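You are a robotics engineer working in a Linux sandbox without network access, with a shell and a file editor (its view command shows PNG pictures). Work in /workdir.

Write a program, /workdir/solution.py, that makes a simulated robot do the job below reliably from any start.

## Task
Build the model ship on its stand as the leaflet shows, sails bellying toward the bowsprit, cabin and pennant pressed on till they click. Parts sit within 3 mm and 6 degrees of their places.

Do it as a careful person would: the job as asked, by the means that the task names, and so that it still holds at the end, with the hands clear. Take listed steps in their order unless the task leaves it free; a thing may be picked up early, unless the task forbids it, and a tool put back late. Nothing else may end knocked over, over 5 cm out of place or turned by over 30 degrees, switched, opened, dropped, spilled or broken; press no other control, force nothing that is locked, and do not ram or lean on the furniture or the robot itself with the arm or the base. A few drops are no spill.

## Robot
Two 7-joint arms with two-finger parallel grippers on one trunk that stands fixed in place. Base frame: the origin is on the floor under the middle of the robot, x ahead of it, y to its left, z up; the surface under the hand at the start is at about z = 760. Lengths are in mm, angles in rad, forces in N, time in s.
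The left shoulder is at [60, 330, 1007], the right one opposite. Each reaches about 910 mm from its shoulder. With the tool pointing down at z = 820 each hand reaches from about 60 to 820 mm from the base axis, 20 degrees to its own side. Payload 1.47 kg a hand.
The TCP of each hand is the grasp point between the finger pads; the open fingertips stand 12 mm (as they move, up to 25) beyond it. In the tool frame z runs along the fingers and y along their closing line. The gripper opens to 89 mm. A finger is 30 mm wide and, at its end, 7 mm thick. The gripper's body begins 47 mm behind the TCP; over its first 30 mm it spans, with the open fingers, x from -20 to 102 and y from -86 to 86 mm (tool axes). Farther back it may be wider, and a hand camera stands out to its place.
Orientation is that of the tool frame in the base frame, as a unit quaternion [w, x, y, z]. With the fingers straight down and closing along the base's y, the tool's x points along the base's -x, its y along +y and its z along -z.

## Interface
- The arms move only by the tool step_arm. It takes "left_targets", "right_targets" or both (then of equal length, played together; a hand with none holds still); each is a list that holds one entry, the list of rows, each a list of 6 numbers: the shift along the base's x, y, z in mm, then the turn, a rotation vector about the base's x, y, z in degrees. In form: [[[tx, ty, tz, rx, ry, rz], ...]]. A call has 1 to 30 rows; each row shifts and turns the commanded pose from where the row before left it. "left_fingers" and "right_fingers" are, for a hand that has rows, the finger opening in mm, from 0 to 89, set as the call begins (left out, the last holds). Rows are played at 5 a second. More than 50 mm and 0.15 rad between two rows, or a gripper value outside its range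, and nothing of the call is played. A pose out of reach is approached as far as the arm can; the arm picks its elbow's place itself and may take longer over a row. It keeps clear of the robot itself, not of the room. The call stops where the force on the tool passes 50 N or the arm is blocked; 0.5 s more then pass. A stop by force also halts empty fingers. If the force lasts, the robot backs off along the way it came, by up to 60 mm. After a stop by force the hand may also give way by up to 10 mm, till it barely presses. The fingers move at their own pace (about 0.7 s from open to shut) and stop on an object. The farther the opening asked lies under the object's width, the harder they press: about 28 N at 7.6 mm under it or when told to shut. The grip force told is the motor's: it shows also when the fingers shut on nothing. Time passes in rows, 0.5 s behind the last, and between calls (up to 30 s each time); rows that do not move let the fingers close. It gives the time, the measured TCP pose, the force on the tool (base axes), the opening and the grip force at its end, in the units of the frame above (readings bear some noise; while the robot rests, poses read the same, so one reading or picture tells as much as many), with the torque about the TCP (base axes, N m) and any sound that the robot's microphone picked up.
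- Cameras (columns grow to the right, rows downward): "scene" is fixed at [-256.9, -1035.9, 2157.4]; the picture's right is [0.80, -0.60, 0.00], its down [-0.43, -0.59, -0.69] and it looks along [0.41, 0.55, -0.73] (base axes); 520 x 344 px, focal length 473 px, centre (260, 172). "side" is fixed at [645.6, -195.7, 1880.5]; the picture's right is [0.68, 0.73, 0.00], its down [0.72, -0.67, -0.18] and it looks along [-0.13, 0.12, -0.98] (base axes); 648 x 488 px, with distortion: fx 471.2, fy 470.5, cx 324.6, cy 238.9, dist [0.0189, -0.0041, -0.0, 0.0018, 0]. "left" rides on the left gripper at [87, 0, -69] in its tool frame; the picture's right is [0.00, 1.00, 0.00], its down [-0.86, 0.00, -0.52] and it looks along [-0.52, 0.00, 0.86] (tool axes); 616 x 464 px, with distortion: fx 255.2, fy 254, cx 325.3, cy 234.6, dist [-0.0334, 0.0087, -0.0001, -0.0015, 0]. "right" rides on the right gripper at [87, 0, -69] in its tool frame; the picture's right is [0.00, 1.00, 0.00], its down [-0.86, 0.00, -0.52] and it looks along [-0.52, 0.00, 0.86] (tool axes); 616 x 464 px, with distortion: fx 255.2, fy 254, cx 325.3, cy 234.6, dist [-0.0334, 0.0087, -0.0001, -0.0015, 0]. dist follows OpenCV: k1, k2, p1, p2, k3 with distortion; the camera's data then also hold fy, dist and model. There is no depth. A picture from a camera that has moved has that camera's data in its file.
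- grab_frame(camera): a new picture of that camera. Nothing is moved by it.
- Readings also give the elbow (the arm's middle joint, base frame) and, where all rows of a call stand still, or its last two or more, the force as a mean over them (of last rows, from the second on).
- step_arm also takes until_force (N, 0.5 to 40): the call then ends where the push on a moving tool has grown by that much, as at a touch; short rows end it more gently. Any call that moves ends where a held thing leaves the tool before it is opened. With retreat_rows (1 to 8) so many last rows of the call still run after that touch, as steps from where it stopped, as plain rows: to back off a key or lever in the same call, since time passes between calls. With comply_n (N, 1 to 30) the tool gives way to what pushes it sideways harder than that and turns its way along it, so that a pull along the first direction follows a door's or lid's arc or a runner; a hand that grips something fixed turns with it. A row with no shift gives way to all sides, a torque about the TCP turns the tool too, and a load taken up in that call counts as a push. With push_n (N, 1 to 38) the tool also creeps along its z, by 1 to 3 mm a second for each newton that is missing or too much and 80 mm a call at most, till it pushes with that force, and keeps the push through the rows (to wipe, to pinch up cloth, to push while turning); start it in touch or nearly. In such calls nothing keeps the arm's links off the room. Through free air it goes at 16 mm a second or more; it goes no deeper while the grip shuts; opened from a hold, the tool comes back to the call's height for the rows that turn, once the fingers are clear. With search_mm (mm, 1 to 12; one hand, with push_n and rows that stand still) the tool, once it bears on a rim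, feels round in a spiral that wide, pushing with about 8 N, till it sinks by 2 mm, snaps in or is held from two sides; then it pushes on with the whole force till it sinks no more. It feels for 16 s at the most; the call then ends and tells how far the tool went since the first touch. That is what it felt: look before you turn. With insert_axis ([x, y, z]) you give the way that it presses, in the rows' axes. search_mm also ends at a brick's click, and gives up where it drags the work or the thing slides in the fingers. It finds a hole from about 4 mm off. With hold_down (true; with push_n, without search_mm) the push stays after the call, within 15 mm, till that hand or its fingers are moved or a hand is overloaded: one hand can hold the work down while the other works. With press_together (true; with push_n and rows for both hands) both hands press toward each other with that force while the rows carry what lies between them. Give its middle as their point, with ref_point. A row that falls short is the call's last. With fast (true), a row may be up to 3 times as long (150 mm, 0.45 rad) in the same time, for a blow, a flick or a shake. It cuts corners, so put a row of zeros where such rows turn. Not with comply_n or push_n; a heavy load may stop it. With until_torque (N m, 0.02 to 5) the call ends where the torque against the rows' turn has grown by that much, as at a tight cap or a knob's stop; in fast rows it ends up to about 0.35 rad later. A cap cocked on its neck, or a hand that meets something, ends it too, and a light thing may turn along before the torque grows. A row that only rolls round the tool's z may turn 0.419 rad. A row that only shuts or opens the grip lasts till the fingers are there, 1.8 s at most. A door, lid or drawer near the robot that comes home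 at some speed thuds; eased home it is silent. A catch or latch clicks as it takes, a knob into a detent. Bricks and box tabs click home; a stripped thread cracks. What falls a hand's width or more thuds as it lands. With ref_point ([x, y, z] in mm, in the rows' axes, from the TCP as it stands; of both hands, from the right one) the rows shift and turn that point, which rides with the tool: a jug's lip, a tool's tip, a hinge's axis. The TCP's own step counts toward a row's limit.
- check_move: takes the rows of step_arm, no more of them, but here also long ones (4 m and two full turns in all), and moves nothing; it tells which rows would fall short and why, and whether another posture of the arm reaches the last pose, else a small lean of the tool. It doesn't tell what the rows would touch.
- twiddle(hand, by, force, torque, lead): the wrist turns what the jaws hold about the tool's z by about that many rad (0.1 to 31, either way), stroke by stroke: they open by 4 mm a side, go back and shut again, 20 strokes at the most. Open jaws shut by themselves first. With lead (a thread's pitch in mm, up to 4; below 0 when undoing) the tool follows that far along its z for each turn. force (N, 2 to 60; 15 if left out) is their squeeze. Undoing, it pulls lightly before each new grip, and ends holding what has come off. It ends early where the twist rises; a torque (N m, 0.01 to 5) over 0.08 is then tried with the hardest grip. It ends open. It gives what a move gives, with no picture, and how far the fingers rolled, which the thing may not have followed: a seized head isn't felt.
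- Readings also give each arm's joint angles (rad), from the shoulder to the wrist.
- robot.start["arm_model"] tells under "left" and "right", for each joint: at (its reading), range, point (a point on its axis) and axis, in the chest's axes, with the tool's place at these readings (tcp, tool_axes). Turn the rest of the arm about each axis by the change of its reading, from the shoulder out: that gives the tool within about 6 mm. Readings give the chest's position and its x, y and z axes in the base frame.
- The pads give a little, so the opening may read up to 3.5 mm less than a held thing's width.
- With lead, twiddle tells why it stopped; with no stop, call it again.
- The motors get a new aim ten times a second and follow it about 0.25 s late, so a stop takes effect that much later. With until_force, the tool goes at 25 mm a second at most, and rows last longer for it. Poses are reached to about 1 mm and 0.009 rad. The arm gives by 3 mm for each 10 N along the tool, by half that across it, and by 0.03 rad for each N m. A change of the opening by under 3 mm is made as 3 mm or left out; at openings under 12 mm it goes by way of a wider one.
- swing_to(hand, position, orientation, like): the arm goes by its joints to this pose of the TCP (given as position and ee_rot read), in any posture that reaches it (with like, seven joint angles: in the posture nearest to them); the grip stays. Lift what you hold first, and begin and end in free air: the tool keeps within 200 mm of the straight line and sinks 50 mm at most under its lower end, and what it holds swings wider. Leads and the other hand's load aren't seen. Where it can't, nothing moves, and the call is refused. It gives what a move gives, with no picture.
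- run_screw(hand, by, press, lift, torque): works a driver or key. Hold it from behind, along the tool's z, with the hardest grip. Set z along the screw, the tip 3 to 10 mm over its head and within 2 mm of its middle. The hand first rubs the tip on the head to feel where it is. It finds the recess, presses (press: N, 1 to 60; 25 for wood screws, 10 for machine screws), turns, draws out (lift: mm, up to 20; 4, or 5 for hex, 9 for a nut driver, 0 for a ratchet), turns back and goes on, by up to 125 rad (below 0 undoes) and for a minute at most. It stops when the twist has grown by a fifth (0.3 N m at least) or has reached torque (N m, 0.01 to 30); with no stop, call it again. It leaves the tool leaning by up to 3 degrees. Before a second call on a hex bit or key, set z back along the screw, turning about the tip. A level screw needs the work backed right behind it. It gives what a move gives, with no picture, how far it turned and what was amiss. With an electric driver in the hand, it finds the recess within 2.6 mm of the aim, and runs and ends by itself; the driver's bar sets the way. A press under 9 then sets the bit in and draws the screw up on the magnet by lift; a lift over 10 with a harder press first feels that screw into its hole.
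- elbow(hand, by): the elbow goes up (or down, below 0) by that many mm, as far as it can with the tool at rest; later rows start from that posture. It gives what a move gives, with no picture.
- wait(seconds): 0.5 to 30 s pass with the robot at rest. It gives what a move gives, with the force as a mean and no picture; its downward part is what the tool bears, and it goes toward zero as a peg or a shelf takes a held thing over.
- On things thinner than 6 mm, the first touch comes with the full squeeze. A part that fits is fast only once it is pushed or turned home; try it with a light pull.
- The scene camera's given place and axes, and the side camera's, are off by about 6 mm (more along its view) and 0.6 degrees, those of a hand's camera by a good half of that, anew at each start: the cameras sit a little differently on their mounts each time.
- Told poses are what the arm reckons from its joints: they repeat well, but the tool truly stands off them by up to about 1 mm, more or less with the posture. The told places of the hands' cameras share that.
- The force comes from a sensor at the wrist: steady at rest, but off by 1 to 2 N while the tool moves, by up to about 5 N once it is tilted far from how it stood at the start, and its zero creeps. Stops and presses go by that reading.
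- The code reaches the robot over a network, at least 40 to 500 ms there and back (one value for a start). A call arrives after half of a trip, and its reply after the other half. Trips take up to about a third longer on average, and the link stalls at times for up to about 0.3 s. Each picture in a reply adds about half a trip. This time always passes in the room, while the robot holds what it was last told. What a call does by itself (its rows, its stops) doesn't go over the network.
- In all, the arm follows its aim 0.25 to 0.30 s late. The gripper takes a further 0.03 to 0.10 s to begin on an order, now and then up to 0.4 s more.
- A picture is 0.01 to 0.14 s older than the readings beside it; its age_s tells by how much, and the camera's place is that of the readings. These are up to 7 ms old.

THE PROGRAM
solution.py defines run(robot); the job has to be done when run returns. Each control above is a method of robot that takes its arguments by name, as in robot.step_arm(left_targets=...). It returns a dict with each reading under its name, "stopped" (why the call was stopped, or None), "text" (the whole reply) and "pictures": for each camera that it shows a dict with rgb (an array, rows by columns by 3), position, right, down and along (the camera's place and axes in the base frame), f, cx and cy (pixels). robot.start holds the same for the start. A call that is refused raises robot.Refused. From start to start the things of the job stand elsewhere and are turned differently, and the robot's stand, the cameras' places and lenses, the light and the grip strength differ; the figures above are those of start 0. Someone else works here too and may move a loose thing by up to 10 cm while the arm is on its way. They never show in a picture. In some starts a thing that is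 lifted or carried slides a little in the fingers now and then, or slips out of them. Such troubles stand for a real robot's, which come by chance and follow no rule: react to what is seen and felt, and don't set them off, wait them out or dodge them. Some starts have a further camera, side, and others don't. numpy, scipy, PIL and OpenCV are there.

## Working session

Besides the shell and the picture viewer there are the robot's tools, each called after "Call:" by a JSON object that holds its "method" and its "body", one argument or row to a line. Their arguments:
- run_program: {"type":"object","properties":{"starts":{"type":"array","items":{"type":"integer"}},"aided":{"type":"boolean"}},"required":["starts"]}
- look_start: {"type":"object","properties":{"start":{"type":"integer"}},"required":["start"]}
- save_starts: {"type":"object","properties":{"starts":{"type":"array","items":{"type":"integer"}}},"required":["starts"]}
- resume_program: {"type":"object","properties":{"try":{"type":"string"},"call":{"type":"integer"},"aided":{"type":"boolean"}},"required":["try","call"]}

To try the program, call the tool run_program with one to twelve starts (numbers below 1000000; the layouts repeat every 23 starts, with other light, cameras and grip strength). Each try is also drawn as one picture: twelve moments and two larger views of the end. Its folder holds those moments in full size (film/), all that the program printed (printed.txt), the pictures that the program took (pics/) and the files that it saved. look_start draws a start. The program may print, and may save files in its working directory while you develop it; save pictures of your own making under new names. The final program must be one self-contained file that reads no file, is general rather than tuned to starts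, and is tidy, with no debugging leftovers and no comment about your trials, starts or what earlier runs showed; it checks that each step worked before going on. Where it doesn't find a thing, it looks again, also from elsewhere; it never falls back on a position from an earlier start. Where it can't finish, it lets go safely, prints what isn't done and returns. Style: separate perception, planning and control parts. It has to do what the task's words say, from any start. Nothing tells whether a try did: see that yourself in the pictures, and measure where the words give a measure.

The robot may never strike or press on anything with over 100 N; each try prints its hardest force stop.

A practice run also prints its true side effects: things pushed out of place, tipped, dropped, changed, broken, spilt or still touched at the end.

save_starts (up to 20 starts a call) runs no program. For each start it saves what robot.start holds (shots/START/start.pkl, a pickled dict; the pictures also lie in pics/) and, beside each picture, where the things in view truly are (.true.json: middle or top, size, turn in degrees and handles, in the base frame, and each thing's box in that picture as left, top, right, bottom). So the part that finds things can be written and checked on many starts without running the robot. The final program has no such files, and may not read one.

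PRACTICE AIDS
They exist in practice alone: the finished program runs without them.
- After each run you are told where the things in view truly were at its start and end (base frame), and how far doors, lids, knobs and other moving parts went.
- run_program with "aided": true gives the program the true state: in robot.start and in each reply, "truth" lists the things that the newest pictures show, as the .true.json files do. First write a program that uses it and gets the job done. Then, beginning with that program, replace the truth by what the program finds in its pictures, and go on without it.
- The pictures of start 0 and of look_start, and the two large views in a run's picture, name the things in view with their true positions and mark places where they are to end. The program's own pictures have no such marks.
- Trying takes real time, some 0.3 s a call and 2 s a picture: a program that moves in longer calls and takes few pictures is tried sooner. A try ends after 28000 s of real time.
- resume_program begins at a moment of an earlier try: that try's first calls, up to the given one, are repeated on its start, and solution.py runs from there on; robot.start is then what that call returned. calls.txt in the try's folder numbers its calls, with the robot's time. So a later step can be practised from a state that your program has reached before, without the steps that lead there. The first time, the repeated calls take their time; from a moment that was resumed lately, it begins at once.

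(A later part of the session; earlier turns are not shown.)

```bash
cd /workdir && ls && wc -l src/*.py && cat build.sh && cat src/f_job.py
```

```text
__pycache__
build.sh
calib_sift.py
data.py
dev_base.py
dev_tail.py
dv.py
e1.py
e10.py
e11.py
e12.py
e13.py
e14.py
e15.py
e16.py
e17.py
e18.py
e19.py
e2.py
e20.py
e3.py
e9.py
ed.py
exp1.py
fake.py
hook.py
kin.py
label.py
label0.py
lg.sh
lib.py
m1.py
mkres.py
mkscene.py
mock.py
mockdrop.py
mount0.pkl
pal.py
pics
res.py
rs.py
runs
sheet.py
shots
sol_027.py
sol_036.py
solution.py
src
src_013
src_015
src_023
src_026
src_027
src_036
start0
t1.py
t10.py
t11.py
t12.py
t13.py
t14.py
t15.py
t16.py
t17.py
t18.py
t19.py
t2.py
t20.py
t21.py
t22.py
t23.py
t24.py
t25.py
t26.py
t27.py
t28.py
t29.py
t3.py
t30.py
t31.py
t32.py
t33.py
t34.py
t35.py
t36.py
t37.py
t38.py
t39.py
t4.py
t40.py
t41.py
t42.py
t43.py
t44.py
t45.py
t46.py
t47.py
t48.py
t49.py
t5.py
t50.py
t51.py
t52.py
t53.py
t54.py
t55.py
t56.py
t6.py
t7.py
t8.py
t9.py
tr.py
truth.py
tsurvey.py
tune.py
tune2.py
up.py
v
vw.py
   228 src/a_geometry.py
   170 src/b_shapes.py
   304 src/c_vision.py
   164 src/c_vision2.py
   392 src/c_vision3.py
   774 src/d_planning.py
   113 src/e_control.py
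   579 src/f_job.py
  2724 total
#!/bin/bash
cd /workdir; cat src/*.py > solution.py; for f in "$@"; do cat $f >> solution.py; done; python3 -m py_compile solution.py && wc -l solution.py


# From where the hands first look over the table, and where the right one waits for its turn.
SURVEY = {"left": ((470, 110, 1020), (610, 110, 1000), (610, 340, 1000), (470, 340, 1020)),
          "right": ((470, -130, 1020), (610, -130, 1000), (610, -420, 1000), (470, -420, 1020))}
ASIDE = (420, -380, 1040)
# Fingers that read less than this hold nothing.
SHUT = 1.2
# Where the hull is held down and the cabin is pressed.
DECK_GRIP, ROOF = (28, 0, DECK), (0, 0, SHAPES["cabin"].corners[:, 2].max())
# The offsets at which a part feels for its seat.
FEELERS = 2.2 * np.array([0 * X, Y, -Y, X, -X, X + Y, -X - Y, X - Y, Y - X])


class Worker:
    """The skills of the two hands: moving about, looking, taking, putting down and pressing."""

    def __init__(self, robot):
        self.rig, self.scene = Rig(robot), Scene()
        self.planner = Planner(robot.start, self.scene, self.rig)
        self.grasps = {}

    # ---- moving about

    def go(self, hand, joints):
        """Takes an arm to a posture along a free path, in short swings."""
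        arm = self.planner.arms[hand]
        entry = self.planner.way_out(hand, joints)
        self.rig.slide(hand, arm.tool_at(self.planner.way_out(hand, self.rig.joints(hand))), 15, near=3)
        for via in self.planner.path(hand, entry):
            for posture in self.planner.hops(hand, self.rig.joints(hand), via):
                self.hop(hand, posture)
        self.rig.slide(hand, arm.tool_at(joints), 15, near=3)
        self.check_load(hand)

    def hop(self, hand, joints):
        """Takes an arm straight by its joints to a posture; in rows along that way if the swing is refused."""
        arm, start = self.planner.arms[hand], self.rig.joints(hand)
        try:
            self.rig.swing(hand, arm.tool_at(joints), joints)
        except Refusal:
            for posture in np.linspace(start, joints, int(np.abs(joints - start) @ LEVERS / 200) + 2)[1:]:
                self.rig.slide(hand, arm.tool_at(posture), 15)

    def go_to(self, hand, tool, like):
        """Takes a hand to a pose, in a posture like the given one."""
        self.go(hand, self.planner.arms[hand].solve(tool, like, rounds=10, ease=0)[0][0])

    def park(self, hand):
        joints = self.planner.parking(hand)
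        if np.abs(joints - self.rig.joints(hand)).max() > 0.2:
            self.go(hand, joints)

    def open_wide(self, hand):
        """Opens empty fingers out of the camera's view, if there is room."""
        wide = Body(gripper(OPEN), self.rig.tool(hand))
        if self.rig.opening(hand) < OPEN - 2 and clearance([wide], self.planner.surroundings(hand), 5) >= 5:
            self.rig.fingers(hand, OPEN)

    def check_load(self, hand):
        name = self.scene.load(hand)
        if name and self.rig.opening(hand) < SHUT:
            self.scene.lose(name, carry(self.rig.tool(hand), self.scene.middle(name)))
            raise Setback(f"the {name} slipped out of the hand")

    def free_hands(self):
        return [hand for hand in HANDS if not self.scene.load(hand)]

    # ---- looking

    def survey(self):
        """Looks over the table with both hands, learns their cameras, and finds the things."""
        views = []
        self.rig.line("right", shift(*ASIDE) @ DOWN, 45)
        for hand in HANDS:
            own = []
            for place in SURVEY[hand]:
                self.rig.line(hand, shift(*place) @ DOWN, 45)
                own.append(self.rig.view(hand))
            self.rig.aims[hand] = self.rig.tool(hand)
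            self.rig.cameras[hand].balance(own)
            calibrate_on_fingers(self.rig.cameras[hand], own)
            views += own
        for name in self.scene.survey(views):
            with suppress(Setback):
                self.find(name)

    def glances(self, hand, aside=40):
        """Views from beside where a hand is, as far as there is room, and last one from there."""
        here, views = self.rig.aims[hand], []
        for tool in (here @ shift(y=aside), here @ shift(y=-aside), here @ shift(x=aside), backed(here, aside)):
            if len(views) < 2 and self.planner.can_slide(hand, tool, 10):
                self.rig.slide(hand, tool)
                views.append(self.rig.view(hand))
        self.rig.slide(hand, here)
        return views + [self.rig.view(hand)]

    def look_at(self, point, distance, count):
        """Views of a point from different sides, by the free hand that is nearer to it."""
        views = []
        for hand in sorted(self.free_hands(), key=lambda hand: -SIDES[hand] * point[1])[:1]:
            if not self.scene.load(OTHER[hand]):
                self.park(OTHER[hand])
            for _ in range(count):
                self.open_wide(hand)
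                joints = self.planner.vantage(hand, point, distance, views)
                if joints is not None:
                    self.go(hand, joints)
                    views.append(self.rig.view(hand))
        return views

    def spot(self, name, views, region):
        """Searches views for a part and looks closely at an unsure guess. Tells whether it is found."""
        guess = self.scene.sight(name, views, region)
        if not guess.body or self.scene.accept(name, guess, SURE):
            return bool(guess.body)
        middle = carry(guess.body.pose, guess.body.shape.centre)
        views = self.look_at(middle, 150 + guess.body.shape.radius, 4)
        with self.scene.supposing({name: guess.body.pose}):
            sighting = self.scene.sight(name, views)
        return self.scene.accept(name, sighting)

    def find(self, name):
        """Looks for a part round where it was and, failing that, all over the table."""
        x, y, _ = self.scene.middle(name)
        place = np.array([np.clip(x, self.scene.front + 30, self.scene.back), y, BOARD + 20])
        views = self.look_at(place, 290, 3)
        if self.spot(name, views, around(place, 220)):
            return
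        middle = (self.scene.front + self.scene.back) / 2
        for y in self.scene.centre + np.arange(-540, 541, 180):
            views += self.look_at(np.array([middle, y, BOARD]), 300, 2)
        if not self.spot(name, views, WHOLE_TABLE):
            raise Setback(f"the {name} is nowhere to be seen")

    def find_ship(self):
        """Looks at the ship from several sides; gives the views."""
        ship = self.scene.ship()
        views = self.look_at(carry(ship.pose, ship.shape.centre), 290, 3)
        if not self.scene.locate_ship(views):
            raise Setback("the ship is not where it was")
        return views

    # ---- taking and putting down

    def approach(self, option, tool):
        """Brings a hand near the pose from which it grips; gives its views from there."""
        self.rig.fingers(option.hand, option.grasp.opening)
        self.go_to(option.hand, backed(tool, BACK_OFF), option.joints)
        self.open_wide(option.hand)
        return self.glances(option.hand)

    def take(self, name, option):
        """Takes a part, from where it lies or from the other hand, unless a close look calls for a new plan."""
        hand, grasp, giver = option.hand, option.grasp, self.scene.parts[name].hand

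        def part_pose():
            pose = self.scene.parts[name].pose
            return self.rig.tool(giver) @ pose if giver else pose

        planned = part_pose() @ grasp.pose
        self.planner.tried.append(planned)
        views = self.approach(option, planned)
        if giver:
            self.check_load(giver)
            self.scene.track(name, views)
        elif self.scene.locate(name, views):
            self.scene.review(name, views)
        else:
            self.scene.lose(name)
            raise Setback(f"the {name} is not where it was")
        pose = part_pose()
        if not close(planned, pose @ grasp.pose, 12, 15):
            self.planner.tried.pop()
            return
        if clearance(grasp.approach(pose), self.planner.surroundings(hand, name), 1) < 0:
            return
        self.grip(name, hand, grasp, pose @ grasp.pose)
        self.scene.parts[name] = Body(SHAPES[name], inverse(self.rig.tool(hand)) @ pose, hand)
        self.grasps[hand] = replace(grasp, width=self.rig.opening(hand))
        if giver:
            self.let_go(giver, self.grasps[giver])
        else:
            self.rig.slide(hand, raised(pose @ grasp.pose, LIFT), 8)
        self.check_load(hand)
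        self.scene.track(name, [self.rig.view(hand)])

    def grip(self, name, hand, grasp, tool):
        """Feels its way to the tool's pose and shuts the fingers on the part there."""
        self.rig.fingers(hand, grasp.opening)
        self.rig.slide(hand, backed(tool, BACK_OFF))
        arrived = self.rig.touch(hand, tool, 4, 2.5) < 3
        if arrived:
            self.rig.fingers(hand, 0)
        if not arrived or abs(self.rig.opening(hand) - grasp.width) > min(3.5, grasp.width - SHUT):
            self.let_go(hand, grasp)
            raise Setback(f"the fingers did not get hold of the {name}")

    def let_go(self, hand, grasp):
        """Opens the fingers and draws back as far as the arm can."""
        self.rig.fingers(hand, grasp.opening)
        with suppress(Setback):
            self.rig.slide(hand, backed(self.rig.tool(hand), BACK_OFF), 10)

    def release(self, name):
        """Leaves a held part where it is."""
        hand, pose = self.scene.parts[name].hand, self.scene.parts[name].pose
        self.rig.slide(hand, self.rig.tool(hand))
        self.scene.parts[name] = Body(SHAPES[name], self.rig.tool(hand) @ pose)
        self.let_go(hand, self.grasps[hand])

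    def holding(self, name):
        """How a hand has a part now."""
        hand, pose = self.scene.parts[name].hand, self.scene.parts[name].pose
        return Option(hand, replace(self.grasps[hand], pose=inverse(pose)), self.rig.joints(hand), 0.0)

    def set_down(self, name, option, pose):
        """Sets a held part down at a pose, and looks how it has come to lie."""
        hand = option.hand
        self.go_to(hand, raised(pose, HOVER) @ option.grasp.pose, option.joints)
        self.scene.track(name, [self.rig.view(hand)])
        tool = pose @ inverse(self.scene.parts[name].pose)
        self.rig.slide(hand, raised(tool, 12))
        self.rig.touch(hand, raised(tool, -10), 6 if name == "stand" else 2.5, 1.0)
        self.release(name)
        self.open_wide(hand)
        if not self.scene.locate(name, self.glances(hand)):
            self.scene.lose(name)
            raise Setback(f"the {name} is not where it was put")

    # ---- fitting and pressing

    def over_seat(self, name, height):
        """The tool's pose that has a held part so high over its seat."""
        return raised(self.scene.seat(name), height) @ inverse(self.scene.parts[name].pose)

    def line_up(self, name, option):
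        """Brings a held part just over its seat, unless a close look calls for a new plan."""
        hand, depth = option.hand, DEPTHS[name]
        for last in (False, True):
            planned = self.over_seat(name, depth + HOVER)
            self.go_to(hand, planned, option.joints)
            views = self.glances(hand, 55 if name == "hull" else 35)
            self.scene.track(name, views[-1:])
            if self.scene.locate_ship(views) or last:
                break
            self.park(hand)
            self.find_ship()
            self.park(OTHER[hand])
        self.scene.align(name, views)
        if not close(planned, self.over_seat(name, depth + HOVER), 12, 10):
            return False
        self.rig.slide(hand, self.over_seat(name, depth + 8))
        views[-1] = self.rig.view(hand)
        if not self.scene.track(name, views[-1:]):
            self.scene.align(name, views)
        return close(self.rig.aims[hand], self.over_seat(name, depth + 8), 12, 10)

    def lower(self, hand, seated, force):
        """Lowers a hand till it meets something; tells how high it then is over a pose."""
        self.rig.touch(hand, raised(seated, -6), force, 0.8)
        return self.rig.tool(hand)[2, 3] - seated[2, 3]

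    def insert(self, name):
        """Lowers a held part onto its seat, feeling round for it if need be; tells whether it went in.

        A camera tells least along its line of sight. So if the part meets the rim higher or lower than expected,
        it is taken to be that much farther or nearer. The small pennant is taken to be as far from the camera as
        it was gripped, and is first set on the rim on purpose.
        """
        part, depth, beside, doubt = self.scene.parts[name], DEPTHS[name], 0, 3
        hand, eye = part.hand, self.rig.cameras[part.hand].seat[:3, 3]
        ray = unit(part.pose[:3, 3] - eye)
        sight = self.over_seat(name, 0)[:3, :3] @ ray
        if name == "pennant":
            part.pose = shift(*ray * (ray @ (inverse(self.grasps[hand].pose) - part.pose)[:3, 3])) @ part.pose
            beside, doubt = 4.5, 7
        for index, offset in enumerate([beside * unit(np.cross(sight, Z)), *FEELERS]):
            seated = shift(*offset) @ self.over_seat(name, 0)
            self.rig.slide(hand, raised(seated, depth + 5))
            height = self.lower(hand, seated, 4)
            if (index or not beside) and (abs(height) < 2.5 or abs(height := self.lower(hand, seated, 7)) < depth / 2):
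                return True
            self.rig.slide(hand, raised(seated, max(height, depth) + 5), 8)
            if not index:
                part.pose = shift(*ray / sight[2] * np.clip(depth - height, -doubt, doubt)) @ part.pose
        self.rig.slide(hand, self.over_seat(name, depth + HOVER), 10)
        return False

    def straighten(self, name, push=0):
        """Grips a part that sits loosely in its place and sets it right. With a push it then presses till there
        is a click. Gives the hand that did it."""
        option = self.planner.mending(name, self.free_hands())
        hand, grasp = option.hand, option.grasp
        self.park(OTHER[hand])
        views = self.approach(option, self.scene.parts[name].pose @ grasp.pose)
        self.scene.locate_ship(views)
        self.scene.judge(name, views)
        pose, seat = self.scene.parts[name].pose, self.scene.seat(name)
        self.grip(name, hand, grasp, pose @ grasp.pose)
        seated, free = seat @ grasp.pose, self.rig.force(hand)
        for share in np.linspace(0, 1, int(self.scene.askew(name) / 25) + 2)[1:]:
            if self.rig.line(hand, raised(blend(pose, seat, share), 1) @ grasp.pose, 2.0, until_force=6.0):
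                break
        arrived = close(self.rig.tool(hand), seated, 5, 3)
        if arrived and push:
            self.rig.press(hand, push, seated[2, 3] - 7, free, 1.0)
        elif arrived:
            self.rig.touch(hand, raised(seated, -4), 3, 1.0)
        self.scene.move(name, seat if arrived else self.rig.tool(hand) @ inverse(grasp.pose))
        self.rig.slide(hand, self.rig.tool(hand))
        self.let_go(hand, grasp)
        if not arrived:
            raise Setback(f"the {name} could not be set right")
        return hand

    def point_at(self, option):
        """Brings a hand's shut fingertips to just over where they are to be."""
        self.rig.fingers(option.hand, 0)
        self.go_to(option.hand, raised(option.grasp.pose, 30), option.joints)

    def poke(self, option):
        """Sets a hand's shut fingertips on something; gives the force that it read before."""
        hand, tool = option.hand, option.grasp.pose
        self.point_at(option)
        self.rig.slide(hand, raised(tool, 5), 10)
        free = self.rig.force(hand)
        if self.rig.touch(hand, raised(tool, -8), 2.5, 1.0) < 1.5:
            raise Setback("the fingertips met nothing to press on")
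        return free

    def shove(self, name):
        """Pushes a part into the open with the shut fingertips, and looks where it lies then."""
        option, step = self.planner.shoving(name)
        hand, start = option.hand, option.grasp.pose
        self.park(OTHER[hand])
        self.point_at(option)
        if self.rig.touch(hand, start, 3, 2.5) < 5:
            self.rig.touch(hand, shift(*step) @ raised(self.rig.tool(hand), 0.5), 6, 3)
            self.rig.slide(hand, shift(*-5 * unit(step)) @ self.rig.tool(hand))
        self.rig.slide(hand, raised(self.rig.tool(hand), 30), 10)
        self.find(name)

    def press_cabin(self, force):
        """Presses on the cabin's roof till it clicks, while the right hand holds the hull down on its stand.
        Gives the hand that pressed."""
        self.park("right")
        frees = {hand: self.poke(self.planner.pressing(hand, carry(self.scene.parts[name].pose, point)))
                 for hand, name, point in (("left", "cabin", ROOF), ("right", "hull", DECK_GRIP))}
        starts = {hand: self.rig.tool(hand) for hand in HANDS}
        for hand, push, stride in (("right", 0.55 * force, 2.5), ("left", force, 1.5)):
            self.rig.press(hand, push, starts[hand][2, 3] - 6, frees[hand], stride)
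        for hand in ("left", "right"):
            self.rig.slide(hand, raised(starts[hand], 30), 8)
        self.park("right")
        self.rig.slide("left", backed(self.rig.tool("left"), 40))
        return "left"


# ======================================================================================
# The job
# ======================================================================================

# After so many setbacks or so many seconds the job is given up.
PATIENCE, TIME_LIMIT = 25, 7000
# The pushes with which a part that should click is pressed, one after the other.
PUSHES = {"cabin": (32, 36, 40), "pennant": (18, 24, 30)}


class Builder(Worker):
    """Carries out the leaflet's steps, checking each, and takes up again where one went wrong."""

    def __init__(self, robot):
        super().__init__(robot)
        self.berth, self.clicked = None, set()
        # How often each part was pressed, missed its seat, was moved out of the way, and was straightened.
        self.presses, self.misses, self.moves, self.mends = Counter(), Counter(), Counter(), Counter()

    # ---- getting parts into the right hand

    def lay_aside(self, name):
        """Moves a part to a free spot; one that cannot be picked up is pushed into the open instead."""
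        for _ in range(4):
            if not self.scene.parts[name].hand:
                picking = self.planner.relay(name, self.berth)
                if not picking:
                    return self.shove(name)
                self.park(OTHER[picking.hand])
                self.take(name, picking)
        if not self.scene.parts[name].hand:
            raise Setback(f"the {name} could not be picked up")
        layby = self.planner.layby(name, self.holding(name), self.berth)
        if not layby.option:
            raise Setback(f"there is no spot for the {name}")
        self.park(OTHER[layby.option.hand])
        self.set_down(name, layby.option, layby.pose)

    def bring(self, name, goal):
        """Gets a part into a hand that can put it at its goal; gives how that hand does it."""
        for attempt in range(1, 15):
            part = self.scene.parts[name]
            if part.hand:
                held = self.holding(name)
                ways = [(option, end) for end in goals_of(name, goal)
                        for option in self.planner.mountings(name, end, [held.grasp], [held.hand])]
                if ways:
                    option, end = min(ways, key=lambda way: way[0].cost)
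                    part.pose = part.pose @ inverse(end) @ goal
                    self.park(OTHER[held.hand])
                    return replace(option, grasp=self.holding(name).grasp)
                meeting = self.planner.handover(name, goal, [held]).meeting
                if meeting and attempt % 6:
                    self.park(OTHER[held.hand])
                    self.go(held.hand, meeting.joints)
                    self.take(name, meeting.taking)
                else:
                    self.lay_aside(name)
            elif covers := self.planner.covers(name):
                self.lay_aside(covers[0])
            elif picking := self.planner.fetching(name, goal).picking:
                self.park(OTHER[picking.hand])
                self.take(name, picking)
            else:
                self.find(name)
                if not self.planner.fetching(name, goal).picking:
                    self.lay_aside(name)
        raise Setback(f"the {name} could not be brought")

    def clear_for(self, name):
        """With both hands free: moves other parts that are in the ship's way, or that it would block."""
        if len(self.free_hands()) == 2:
            for other in dict.fromkeys(self.planner.intruders(self.berth) + self.planner.cornered(self.berth)):
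                if other != name and self.moves[other] < 2:
                    self.moves[other] += 1
                    self.lay_aside(other)

    # ---- the steps

    def place_stand(self):
        """Sets the stand where both arms can work on it, and clears the room that the ship needs."""
        self.berth = self.planner.berth()
        self.clear_for("stand")
        self.set_down("stand", self.bring("stand", self.berth), self.berth)
        if not close(self.berth, self.scene.parts["stand"].pose, 25, 10) or lean(self.scene.parts["stand"].pose) > 2:
            raise Setback("the stand does not stand as it was put")
        self.scene.built.append("stand")

    def put_on(self, name):
        """Fits a part onto the ship; after a miss with a second look, after two with a new grasp."""
        part, seat = self.scene.parts[name], self.scene.seat(name)
        if not part.hand and any(close(end, part.pose, 3, 5) for end in goals_of(name, seat)):
            part.pose = seat
            self.scene.built.append(name)
            return
        self.berth = self.scene.parts["stand"].pose
        self.clear_for(name)
        if self.misses[name] % 3 == 2:
            self.misses[name] += 1
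            self.lay_aside(name)
            self.inspect()
        option = self.bring(name, self.scene.seat(name))
        hand, clicks = option.hand, self.rig.clicks
        if not self.line_up(name, option) or any(map(self.crooked, self.scene.built)):
            raise Setback(f"the {name} or the ship has shifted")
        if not self.insert(name):
            self.misses[name] += 1
            raise Setback(f"the {name} did not go in")
        self.scene.built.append(name)
        self.clicked = self.clicked | {name} if self.rig.clicks > clicks else self.clicked - {name}
        self.presses[name] = 0
        self.release(name)
        self.check(name, hand)

    def make_fast(self, name):
        """Presses a part that has not clicked yet. The pennant cannot be turned later, so it is set right first."""
        push, clicks = PUSHES[name][self.presses[name]], self.rig.clicks
        try:
            hand = self.press_cabin(push) if name == "cabin" else self.straighten(name, push)
        finally:
            self.clicked |= {name} if self.rig.clicks > clicks else set()
        self.presses[name] += 1
        self.check(name, hand)

    def crooked(self, name):
        """Whether a built part has play in its place and is to be straightened."""
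        return name in ("bowsprit", *MAST_HOLES) and self.scene.askew(name) > 3 and self.mends[name] < 3

    def check(self, name, hand):
        self.open_wide(hand)
        views = self.glances(hand)
        self.scene.locate_ship(views)
        self.confirm(name, views)

    def confirm(self, name, views):
        """Makes sure that a part sits on its seat, with more views if these leave doubt.

        If it does not, it is to be fitted anew, unless it has clicked.
        """
        if self.scene.judge(name, views) or name in self.clicked:
            return
        views = self.look_at(self.scene.middle(name), 200, 3)
        self.scene.locate_ship(views)
        seated = self.scene.judge(name, views)
        if seated is None:
            self.scene.lose(name)
        elif not seated:
            self.scene.unbuild(name)
        if not seated:
            raise Setback(f"the {name} does not sit in its place")

    def inspect(self):
        views = self.find_ship()
        for name in self.scene.built[1:]:
            self.confirm(name, views)

    def advance(self):
        """Does the next thing that is due; tells whether the ship is finished."""
        for name in ORDER:
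            if name not in self.scene.parts:
                self.find(name)
            elif not self.scene.built:
                self.place_stand()
            elif name not in self.scene.built:
                self.put_on(name)
            elif name in PUSHES and name not in self.clicked and self.presses[name] < len(PUSHES[name]):
                self.make_fast(name)
            elif self.crooked(name):
                self.mends[name] += 1
                self.check(name, self.straighten(name))
            else:
                continue
            return False
        self.inspect()
        return not any(map(self.crooked, ORDER))

    def recover(self):
        """After a setback: finds out what the hands still hold, and keeps only the part that is due."""
        self.rig.call("wait", seconds=1.0)
        for hand in HANDS:
            with suppress(Setback):
                self.check_load(hand)
        due = next((name for name in ORDER if name not in self.scene.built), None)
        for name in [self.scene.load(hand) for hand in HANDS]:
            if name not in (None, due):
                self.lay_aside(name)

    def finish(self):
        """Puts down what is still held, clears the hands and tells what is not done."""
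        for hand in HANDS:
            with suppress(Setback):
                if self.scene.load(hand):
                    self.lay_aside(self.scene.load(hand))
        for hand in HANDS * 2:
            with suppress(Setback):
                self.park(hand)
        built = self.scene.built
        undone = [f"the {name} is not fitted" for name in ORDER if name not in built]
        undone += [f"the {name} did not click" for name in built if name in PUSHES and name not in self.clicked]
        undone += [f"the {name} sits askew" for name in built if self.scene.askew(name) > 6]
        print("Not done: " + "; ".join(undone) + "." if undone else "The ship is built.")

    def build(self):
        self.survey()
        setbacks, troubled = 0, False
        while setbacks < PATIENCE and self.rig.readings["time"] < TIME_LIMIT:
            try:
                if troubled:
                    self.recover()
                troubled = False
                if self.advance():
                    break
            except Setback as setback:
                print(f"Setback: {setback}.")
                setbacks, troubled = setbacks + 1, True
        self.finish()


def run(robot):
    Builder(robot).build()
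```

```bash
cd /workdir && cat src/c_vision3.py && cat hook.py && cat mkres.py && cat src/e_control.py
```

```text
def habits_of(name):
    """How a part may lie, the likeliest way first: as usual, tumbled, or tumbled onto the ship."""
    habit, frame = HABITS[name], turn(Z, -BRACE * (name in MAST_HOLES))
    tumbled = replace(habit, rests=[(face @ frame, 15) for face in FACES], heights=(TABLE - 3, BOARD + 12))
    if name == "hull":
        rolled = [(turn(X, roll), 9) for roll in range(0, 360, 30)]
        tumbled = replace(tumbled, colours=("brown", "red", "oak"), rests=rolled)
    return habit, tumbled, replace(tumbled, heights=(BOARD + 12, TABLE + KEEL + DECK + 12))


LEVEL = Slack((5, 5, 1.5), (0.3, 0.3, 5))
LOOSE = Slack(6, 9)
LYING = Slack((5, 5, 0.2), (1, 1, 5))
SEATED = Slack(3, 3)
IN_HOLE = Slack(1.5, 4)
IN_HAND = Slack((3, 0.8, 3), (3, 6, 3), np.array([0, 0, 18.0]))
WIDE, NARROW = (9, 6, 4, 3, 2), (6, 4, 3, 2)
# The share of a part's outline that is borne out when it is surely found, and that under which it is not found.
SURE = {"stand": 0.6, "hull": 0.6, "cabin": 0.5, "bowsprit": 0.52, "pennant": 0.45, **dict.fromkeys(MAST_HOLES, 0.6)}
LIKELY = {name: share - 0.14 for name, share in SURE.items()}
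# So many points of outline leave no doubt which way round a part lies.
PLENTY = 500


@dataclass
class Sighting:
    """A body fitted to views, the share of its outline that they bear out, and that outline's length."""
    body: Body = None
    share: float = 0.0
    count: int = 0

    def merit(self):
        return self.share * np.sqrt(self.count)


def best_of(sightings):
    return max(sightings, key=Sighting.merit, default=Sighting())


def examine(views, body, slack, known, spans=NARROW):
    """Fits a copy of a body to the views that show it."""
    body, corners = replace(body), body.shape.corners
    views = [view for view in views if view.covers(view.pixels(carry(body.seen_from(view), corners)), 10).any()]
    return Sighting(body, *agreement(fit(views, {body: slack}, known, spans)))


def mistakes(body):
    """The poses that are easily taken for a body's own: slid along its axes, or turned about its bulk."""
    shape = body.shape
    changes = [shift(*side * axis * (3 + 0.12 * shape.half_size)) for axis in (X, Y, Z) for side in (1, -1)]
    changes += [turn(axis, angle) for axis in (X, Y, Z) for angle in (-90, -20, 20, 90, 180)]
    changes += [turn(Z, angle) for angle in (-135, -50, 50, 135)]
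    return [body.pose @ shift(*shape.bulk) @ change @ shift(*-shape.bulk) for change in changes]


def wobbles(body):
    """The poses that a body may have rocked into: in the fingers if it is held, else on its foot."""
    pivot = carry(inverse(body.pose), IN_HAND.pivot) if body.hand else np.zeros(3)
    changes = [turn(axis, side * angle) for axis, angle in ((X, 4), (Y, 4), (Z, 7)) for side in (1, -1)]
    return [body.pose @ shift(*pivot) @ change @ shift(*-pivot) for change in changes]


def spins(body, angles=(12, 24, 36, 50, 70, 95, 130, 165)):
    """The poses that a round body may have spun into."""
    return [body.pose @ turn(Z, side * angle) for side in (1, -1) for angle in angles]


def slips(body):
    """The poses that a held body may have slid or swung into."""
    poses = [motion(np.r_[x, 0, z, 0, np.radians(swing), 0], IN_HAND.pivot) @ body.pose
             for x, z, swing in itertools.product((-6, 0, 6), (-6, 0, 6, 12), (-32, -16, 0, 16, 32))]
    poses += [motion(np.radians(side * angle) * np.r_[0, 0, 0, axis], IN_HAND.pivot) @ body.pose for side in (1, -1)
              for axis, angles in ((Y, (45, 60, 75, 90)), (X, (10, 20)), (Z, (10, 20))) for angle in angles]
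    return poses + spins(body, (15, 30, 45))


def polish(views, sighting, slack, known, rivals, gain=1.03):
    """The best sighting that is reached from this one by way of rival poses, each better by the gain."""
    for _ in range(4):
        rival = best_of(examine(views, replace(sighting.body, pose=pose), slack, known, (9, 5, 3))
                        for pose in rivals(sighting.body))
        rival = examine(views, rival.body, slack, known)
        if rival.merit() <= gain * sighting.merit():
            break
        sighting = rival
    return sighting


def identify(views, shape, habit, region, known):
    """The best sighting of a shape in a region."""
    slack = LOOSE if any(wobble for _, wobble in habit.rests) else LEVEL
    guesses = search(views, shape, habit, region, known)
    return best_of(examine(views, Body(shape, pose), slack, known) for pose in guesses)


def around(point, reach):
    return point[:2] - reach, point[:2] + reach


def ground_map(views, colour, xs, ys, height):
    """For a grid on a level plane: whether any view shows this colour there."""
    spots = box(xs, ys, (height,))
    ground = [COLOURS.index(name) for name in (colour, "cloth", "wood", "white")]
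    found = np.zeros(len(spots), bool)
    for view in views:
        points = carry(inverse(view.eye()), spots)
        pixels = view.pixels(points)
        shades = view.sample(pixels.reshape(len(xs), len(ys), 2)).reshape(-1, 1, 3) * view.camera.gain
        off = unlikeness(shades, ground)
        found |= view.covers(pixels, 5) & (points[:, 2] > 0) & (off[:, 0] <= off.min(1)) & (off[:, 0] < 25)
    return found.reshape(len(xs), len(ys))


def find_boards(views):
    """The two parts boards, the left one first."""
    grid, shape = 5, SHAPES["board"]
    xs, ys = np.arange(250, 900, grid), np.arange(-750, 700, grid)
    wood, cloth = ground_map(views, "wood", xs, ys, BOARD), ground_map(views, "cloth", xs, ys, TABLE)
    size = (shape.half_size[:2] * 2 / grid).astype(int)
    inside, outside = (cv2.boxFilter(np.float32(wood) - cloth, -1, tuple(size + rim), normalize=False,
                                     borderType=cv2.BORDER_CONSTANT) for rim in (0, 8))
    score, boards = 2 * inside - outside, []
    for side in (1, -1):
        row, column = np.unravel_index(np.argmax(np.where(side * ys > 50, score, -np.inf)), score.shape)
        board = Body(shape, shift(xs[row], ys[column], TABLE) @ turn(Z, -90))
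        fit(views, {board: Slack((15, 15, 0.1), (0.01, 0.01, 6))}, spans=(18, 12, 6, 3))
        boards.append(board)
    return boards


def find_leaflet(views, boards):
    """How far ahead the leaflet's foot is: where the cloth ends behind the gap between the boards."""
    x, y = np.mean([board.pose[:2, 3] for board in boards], 0)
    xs = np.arange(x + 110, x + 330, 2)
    cloth = ground_map(views, "cloth", xs, np.arange(y - 190, y + 160, 5), TABLE).mean(1) > 0.15
    return xs[np.argmax(np.convolve(~cloth, np.ones(25), "valid"))]


def obstacle(*clouds):
    return Shape([Piece("obstacle", "white", cloud, 0) for cloud in clouds])


def clutter(side, nudge):
    """The room taken on one side of the leaflet by the cards and baskets, the crates, and the plates."""
    baskets = [(-80, 610 + nudge), (-25, 420 + nudge), (75, 280 + nudge),
               (185, 215), (300, 215), (300, 900), (-80, 900)]
    crates = [(90, 620), (255, 320), (255, 1200), (20, 1200), (20, 740)]
    plates = [(-320, 640), (-80, 640), (-80, 1100), (-320, 1100)]
    return [np.array([(x, side * y, z) for x, y in outline for z in (0, height)], float)
            for outline, height in ((baskets, 105), (crates, 500), (plates, 30))]


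TABLE_TOP = obstacle(box((250, 1300), 1200, (TABLE - 200, TABLE)))
# What stands on the left and on the right board, in their frames.
CHOCKS = obstacle(*[box(10, 10, (0, 23)) + place for place in box((-55, 15), (27, 93), (0,))])
RACK = obstacle(box((-130, 90), (-12, 32), (0, 29)))
# What stands behind and beside the boards, about the middle of the leaflet's foot.
LEAFLET = obstacle(np.vstack([box((0, 300), 225, (0,)), box((135, 300), 225, (265,))]))
BACKDROP = obstacle(LEAFLET.corners, box((255, 600), 700, (0, 700)), *clutter(1, 0), *clutter(-1, 55))
WHOLE_TABLE = ((280, -800), (900, 700))
SEARCH_ORDER = ("stand", "hull", "tall mast", "middle mast", "short mast", "cabin", "bowsprit", "pennant")


class Scene:
    """What is believed about the room, and how views bring that up to date.

    parts holds the parts whose poses are known and lost the last known places of the others.
    built lists the parts of the ship so far; they move along with the stand. fixtures holds the table, the two
    boards and then all else that stays where it is. front, back and centre tell where the work space lies.
    """

    def __init__(self):
        self.parts, self.lost, self.built = {}, {}, []
        self.boards, self.leaflet, self.fixtures = [], None, [Body(TABLE_TOP, np.eye(4))]
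        self.front = self.back = self.centre = 0.0

    # ---- what is known

    def others(self, *names):
        return [body for name, body in self.parts.items() if name not in names]

    def resting(self, *but):
        return [body for body in self.others(*but) if not body.hand]

    def loose(self, *but):
        """The names of the parts that lie about."""
        return [name for name, body in self.parts.items() if not body.hand and name not in (*self.built, *but)]

    def load(self, hand):
        """The name of the part that a hand holds, if any."""
        return next((name for name, body in self.parts.items() if body.hand == hand), None)

    def middle(self, name):
        return carry(self.parts[name].pose, SHAPES[name].centre) if name in self.parts else self.lost[name]

    def seat(self, name):
        return self.parts[BASES[name]].pose @ SEATS[name]

    def ground(self, points):
        """The height of the board or table under each point."""
        top = around(np.zeros(2), SHAPES["board"].half_size[:2])
        over = [within(carry(inverse(board.pose), points), top) for board in self.boards]
        return np.where(np.any(over, 0), BOARD, TABLE)

    def ship(self, *but):
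        """The built parts as one rigid body."""
        pose = self.parts["stand"].pose
        return Body(Shape([replace(piece, points=carry(inverse(pose) @ self.parts[name].pose, piece.points))
                           for name in self.built if name not in but for piece in SHAPES[name].pieces]), pose)

    def riders(self, name):
        return [other for other in self.built if BASES.get(other) == name]

    def askew(self, name):
        """By how many degrees a built part leans or is turned in its place."""
        return gap_between(self.seat(name), self.parts[name].pose)[1] if name in BASES else 0

    def move(self, name, pose):
        """Moves a part and all that is built onto it."""
        for rider in self.riders(name):
            self.move(rider, pose @ inverse(self.parts[name].pose) @ self.parts[rider].pose)
        self.parts[name].pose = pose

    def unbuild(self, name):
        """A part no longer counts as built, and what sat on it is lost."""
        if name in self.built:
            self.built.remove(name)
        for rider in self.riders(name):
            self.lose(rider)

    def lose(self, name, place=None):
        self.lost[name] = self.middle(name) if place is None else place
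        self.unbuild(name)
        self.parts.pop(name, None)

    @contextmanager
    def supposing(self, poses):
        """Lets parts rest at other poses for a while."""
        actual = self.parts
        self.parts = {**actual, **{name: Body(SHAPES[name], pose) for name, pose in poses.items()}}
        try:
            yield
        finally:
            self.parts = actual

    # ---- what views tell

    def furnish(self, boards, back):
        self.boards, self.back = boards, back
        self.front = min(carry(board.pose, board.shape.corners)[:, 0].min() for board in boards)
        self.centre = np.mean([board.pose[1, 3] for board in boards])
        self.leaflet = Body(LEAFLET, shift(back, self.centre - 8, TABLE))
        self.fixtures += boards + [Body(CHOCKS, boards[0].pose), Body(RACK, boards[1].pose),
                                   Body(BACKDROP, self.leaflet.pose)]

    def survey(self, views):
        """Finds the boards, the leaflet and the parts, and with them how the cameras sit. Gives the parts in doubt."""
        boards = find_boards(views)
        self.furnish(boards, find_leaflet(views, boards))
        for name in SEARCH_ORDER:
            if not self.locate(name, views, WHOLE_TABLE):
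                self.lose(name, boards[name in MAST_HOLES].pose[:3, 3])
        slacks = {body: LEVEL if lean(body.pose) < 1 else LOOSE for body in self.others()}
        outlines = fit(views, slacks, spans=(3, 2, 2), calibrate=True)
        return [name for name in SEARCH_ORDER if agreement(outlines_of(self.parts.get(name), outlines))[0] < SURE[name]]

    def grounded(self, sighting, views, known):
        """Sets a sighted part on the ground, and level if it is nearly so, as far as the views allow that."""
        body, rivals = sighting.body, []
        if body and lean(body.pose) < 25:
            middle = carry(body.pose, body.shape.centre)
            pose = turn(Z, heading(body.pose))
            pose[:3, 3] = np.r_[(middle - carry(pose, body.shape.centre))[:2], self.ground(middle)]
            rivals.append((pose, LEVEL, 10, 0.05))
        if body and sighting.count < PLENTY:
            corners = carry(body.pose, body.shape.corners)
            rivals.append((shift(z=self.ground(corners).min() - corners[:, 2].min()) @ body.pose, LYING, 4.5, 0.2))
        for pose, slack, reach, loss in rivals:
            if abs(pose[2, 3] - body.pose[2, 3]) < reach:
                rival = examine(views, Body(body.shape, pose), slack, known)
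                if rival.share > sighting.share - loss:
                    return best_of([rival, replace(sighting, body=rival.body)])
        return sighting

    def sight(self, name, views, region=None):
        """The best sighting of a resting part: where it was or, if that is not sure, within a region."""
        known, best = self.others(name) + [self.leaflet], Sighting()

        def better(sighting):
            if sighting.body and (sighting.share < SURE[name] or sighting.count < PLENTY):
                sighting = polish(views, sighting, LOOSE, known, mistakes)
            return best_of([best, self.grounded(sighting, views, known)])

        if name in self.parts:
            best = better(examine(views, self.parts[name], LOOSE, known, WIDE))
        for habit in habits_of(name):
            if best.share < SURE[name]:
                best = better(identify(views, SHAPES[name], habit, region or around(self.middle(name), 150), known))
        return best

    def accept(self, name, sighting, needed=LIKELY):
        """Takes a sighting for true if enough of it is borne out; tells whether it did."""
        if sighting.share > needed[name]:
            self.parts[name] = sighting.body
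            self.lost.pop(name, None)
        return sighting.share > needed[name]

    def locate(self, name, views, region=None, needed=LIKELY):
        return self.accept(name, self.sight(name, views, region), needed)

    def locate_ship(self, views):
        """Measures the ship; if it is not where it was, searches round there. Tells whether it is found."""
        ship, known = self.ship(), self.others(*self.built) + [self.leaflet]
        ship.pose = shift(*ship.pose[:2, 3], TABLE) @ turn(Z, heading(ship.pose))
        best = examine(views, ship, LEVEL, known, WIDE)
        if best.share < SURE["stand"]:
            habit = replace(HABITS["stand"], colours=("oak", "white") if "hull" in self.built else ("brass",))
            best = best_of([best, identify(views, ship.shape, habit, around(ship.pose[:3, 3], 150), known)])
        if best.share > LIKELY["stand"]:
            self.move("stand", best.body.pose)
        for name in MAST_HOLES:
            if name in self.built:
                self.review_mast(name, views)
        return best.share > LIKELY["stand"]

    def review_mast(self, name, views):
        """Notices if a built mast has come to stand otherwise in its hole."""
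        mast, known = self.parts[name], self.others(name)
        believed, slack = examine(views, mast, Slack(1, 0.3), known), replace(IN_HOLE, pivot=mast.pose[:3, 3])
        if believed.count > 150 and believed.share < SURE[name] + 0.1:
            best = polish(views, believed, slack, known, wobbles)
            if best.share > SURE[name] - 0.05 and best.merit() > 1.12 * believed.merit():
                self.move(name, best.body.pose)

    def review(self, name, views):
        """Brings the loose parts next to a part up to date, as far as the views show them."""
        for other in self.loose(name):
            if np.linalg.norm(self.middle(other) - self.middle(name)) < SHAPES[name].radius + SHAPES[other].radius + 50:
                if examine(views, self.parts[other], SEATED, self.others(other), (2,)).count > 120:
                    self.locate(other, views, needed=SURE)

    def track(self, name, views):
        """Measures how a held part sits in the fingers; tells whether it has slid or swung there."""
        part, known = self.parts[name], self.others(name)
        believed = examine(views, part, Slack(0.1, 0.1), known, (2,))
        best = polish(views, examine(views, part, IN_HAND, known, WIDE), IN_HAND, known, wobbles, 1.05)
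        if best.share < SURE[name]:
            best = polish(views[-1:], examine(views[-1:], best.body, IN_HAND, known), IN_HAND, known, slips, 1.15)
            best = polish(views, examine(views, best.body, IN_HAND, known), IN_HAND, known, wobbles, 1.05)
        return self.accept(name, best) and best.merit() > 1.2 * believed.merit()

    def measure(self, views, slacks, spans):
        """Fits the named parts, each by itself, along with the rest of the ship. Gives their sightings."""
        ship, bodies = self.ship(*slacks), {name: replace(self.parts[name]) for name in slacks}
        outlines = fit(views, {ship: LEVEL, **{bodies[name]: slack for name, slack in slacks.items()}},
                       self.others(*slacks, *self.built), spans)
        sightings = {name: Sighting(body, *agreement(outlines_of(body, outlines)))
                     for name, body in {**bodies, "ship": ship}.items()}
        if sightings.pop("ship").share > LIKELY["stand"]:
            self.move("stand", ship.pose)
        return sightings

    def align(self, name, views):
        """Measures a held part and what it goes onto in the same views."""
        slacks = {name: IN_HAND, **({"tall mast": SEATED} if name == "pennant" else {})}
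        for other, sighting in self.measure(views, slacks, NARROW).items():
            self.accept(other, sighting)

    def judge(self, name, views):
        """How a built part sits: True if on its seat, False if not, None if the views do not tell.

        The pennant is measured along with its mast. It and the bowsprit count as on their seats however they
        are turned there.
        """
        slacks, known, spun = {name: SEATED}, self.others(name), name == "pennant"
        if spun:
            slacks["tall mast"] = SEATED
            believed = examine(views, self.parts[name], SEATED, known)
            self.parts[name] = polish(views, believed, SEATED, known, spins, 1.06).body
        found = self.measure(views, slacks, WIDE)
        if min(sighting.share - LIKELY[other] for other, sighting in found.items()) < 0:
            return None
        self.parts.update({other: sighting.body for other, sighting in found.items()})
        pose, seat = self.parts[name].pose, self.seat(name)
        if spun or name == "bowsprit":
            seat = seat @ turn(Z, heading(inverse(seat) @ pose))
        seated = close(seat, pose, 6 if spun else 3.5, 12 if spun or name in MAST_HOLES else 6)
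        if seated and name not in MAST_HOLES:
            self.parts[name].pose = seat
        return seated
def _tr(b,tag):
    r=b.rig.robot.grab_frame(camera='scene'); print(tag,[(t['name'][:4],t['centre'],t['yaw'],t['tilt'],t['foot_top_z']) for t in r['truth'] if t['name'] in('pennant cap','tall mast')])
def _hook(b):
    _tr(b,'before'); b.make_fast('pennant'); _tr(b,'after'); raise SystemExit(str(b.clicked))
"mkres.py RUN START CALL [extra.py]: solution.py that takes up a dev run's state at a call (for resume_program)"
import sys,pickle,glob,base64,zlib,os
D=pickle.load(open(glob.glob(f'/workdir/runs/{sys.argv[1]}_start{sys.argv[2]}/dev.pkl')[0],'rb')); c=int(sys.argv[3]); S=D['states'][c]; print(S['step'])
blob=base64.b64encode(zlib.compress(pickle.dumps((D['start'],S)))).decode()
open('res.py','w').write('''
import base64 as _b64, zlib as _z
_ST,_S=_pickle.loads(_z.decompress(_b64.b64decode("%s")))
def _hook(b): pass
def _run(robot):
    now=dict(robot.start); _START.clear(); _START.update(_ST); _N[0]=%d
    class R:
        start=_ST
        def __getattr__(s,n): return getattr(robot,n)
    b=Builder(R()); _B[0]=b; b.rig.readings.update(_S['readings']); b.rig.readings.update(now); b.rig.aims={h:b.rig.tool(h) for h in HANDS}
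    sc=b.scene; sc.furnish([Body(SHAPES['board'],P) for P in _S['boards']],_S['back']); b.berth=_S['berth']; sc.built=list(_S['built']); sc.lost=dict(_S['lost'])
    sc.parts.update({n:Body(SHAPES[n],P,h) for n,(P,h) in _S['parts'].items()}); b.planner.tried=list(_S['tried']); b.clicked,b.presses,b.misses,b.moves=_S['book'][:4]
    b.grasps={(n if n in HANDS else sc.parts[n].hand if n in sc.parts else None):Grasp(**g) for n,g in _S['grasps'].items()}
    for h,c in _S['cams'].items(): cam=b.rig.cameras[h]; cam.error,cam.gain=c[:2]
    b.survey=lambda: _hook(b); b.build()
_CAP=%d
'''%(blob,c,c+500))
os.system('./build.sh dev_tail.py res.py '+' '.join(sys.argv[4:]))


# ======================================================================================
# Control
# ======================================================================================

STILL = np.zeros(6)


class Rig:
    """The robot's controls, its latest readings, and the poses that its hands were last told."""

    def __init__(self, robot):
        self.robot, self.readings = robot, dict(robot.start)
        self.cameras = {hand: Camera(hand, robot.start["pictures"][hand], self.tool(hand)) for hand in HANDS}
        self.aims = {hand: self.tool(hand) for hand in HANDS}
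        self.clicks = 0

    def call(self, control, **arguments):
        try:
            reply = getattr(self.robot, control)(**arguments)
        except self.robot.Refused as refusal:
            raise Refusal(f"{control} was refused: {refusal}") from None
        self.readings.update(reply)
        self.clicks += any(sound in str(reply.get("heard")) for sound in ("snap", "click"))
        return reply

    def tool(self, hand):
        axes = Rotation.from_quat(np.roll(self.readings[f"{hand}_ee_rot"], -1)).as_matrix()
        return pose_of(axes, self.readings[f"{hand}_position"])

    def joints(self, hand):
        return np.array(self.readings[f"{hand}_joint angles"])

    def opening(self, hand):
        return self.readings[f"{hand}_gripper_width"]

    def force(self, hand):
        return np.array(self.readings[f"{hand}_force"])

    def view(self, hand):
        """A picture, taken once the arm has come to rest."""
        self.call("wait", seconds=0.5)
        rgb = self.call("grab_frame", camera=hand)["pictures"][hand]["rgb"]
        return View(self.cameras[hand], rgb, {h: self.tool(h) for h in HANDS}, {h: self.opening(h) for h in HANDS})

    def step(self, hand, step, count=1, **options):
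        """Plays rows that each make this step (mm and rad); tells why it was stopped, if it was."""
        rows = [np.r_[step[:3], np.degrees(step[3:])].tolist()] * count
        stopped = self.call("step_arm", **{f"{hand}_targets": [rows]}, **options)["stopped"]
        aim = self.aims[hand]
        if stopped and "until_force" in options and "as was asked" in stopped:
            count = (self.tool(hand) - aim)[:3, 3] @ step[:3] / (step[:3] @ step[:3])
        elif stopped or "push_n" in options:
            aim, count = self.tool(hand), 0
        self.aims[hand] = motion(step * count, aim[:3, 3]) @ aim
        return stopped

    def fingers(self, hand, opening):
        self.step(hand, STILL, **{f"{hand}_fingers": float(opening)})

    def swing(self, hand, tool, joints):
        orientation = np.roll(Rotation.from_matrix(tool[:3, :3]).as_quat(), 1)
        stopped = self.call("swing_to", hand=hand, position=tool[:3, 3].tolist(), orientation=orientation.tolist(),
                            like=joints.tolist())["stopped"]
        self.aims[hand] = self.tool(hand) if stopped else tool
        if stopped:
            raise Setback(stopped)

    def line(self, hand, tool, pace, **options):
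        """Goes straight to a pose at so many mm a row; tells why it was stopped, if it was."""
        step = step_between(self.aims[hand], tool)
        count = int(max(np.linalg.norm(step[:3]) / pace, np.linalg.norm(step[3:]) / min(0.1, pace / 100))) + 1
        for done in range(0, count, 30):
            stopped = self.step(hand, step / count, min(30, count - done), **options)
            if stopped:
                return stopped
        return None

    def slide(self, hand, tool, pace=20.0, near=0.1):
        """Goes straight to a pose through free air, unless it is that near already."""
        if close(self.aims[hand], tool, near, near / 3):
            return
        for _ in range(2):
            stopped = self.line(hand, tool, pace)
            if stopped:
                raise Setback(stopped)
            if close(self.tool(hand), tool, 3.5, 1.5):
                return
            self.aims[hand] = self.tool(hand)
        raise Setback("the arm fell short")

    def touch(self, hand, tool, force, pace=1.5):
        """Goes slowly toward a pose till it meets something; tells how far it stayed short."""
        stopped = self.line(hand, tool, pace, until_force=float(force))
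        if stopped and "as was asked" not in stopped:
            raise Setback(stopped)
        return gap_between(self.tool(hand), tool)[0]

    def press(self, hand, force, floor, free, stride=1.5):
        """Presses straight down till there is a click or this force, or the tool sinks to the floor's height.

        free is the force that the hand reads when it touches nothing. The arm would also push
        sideways as it bends, so it is steered to where that push is nil.
        """
        clicks = self.clicks
        for _ in range(int(force / stride) + 4):
            push = self.force(hand) - free
            if self.clicks > clicks or push[2] > force or self.tool(hand)[2, 3] < floor:
                break
            stopped = self.step(hand, np.r_[np.clip(0.15 * push[:2], -1, 1), -stride, 0, 0, 0] / 2, 2)
            if stopped:
                raise Setback(stopped)
```

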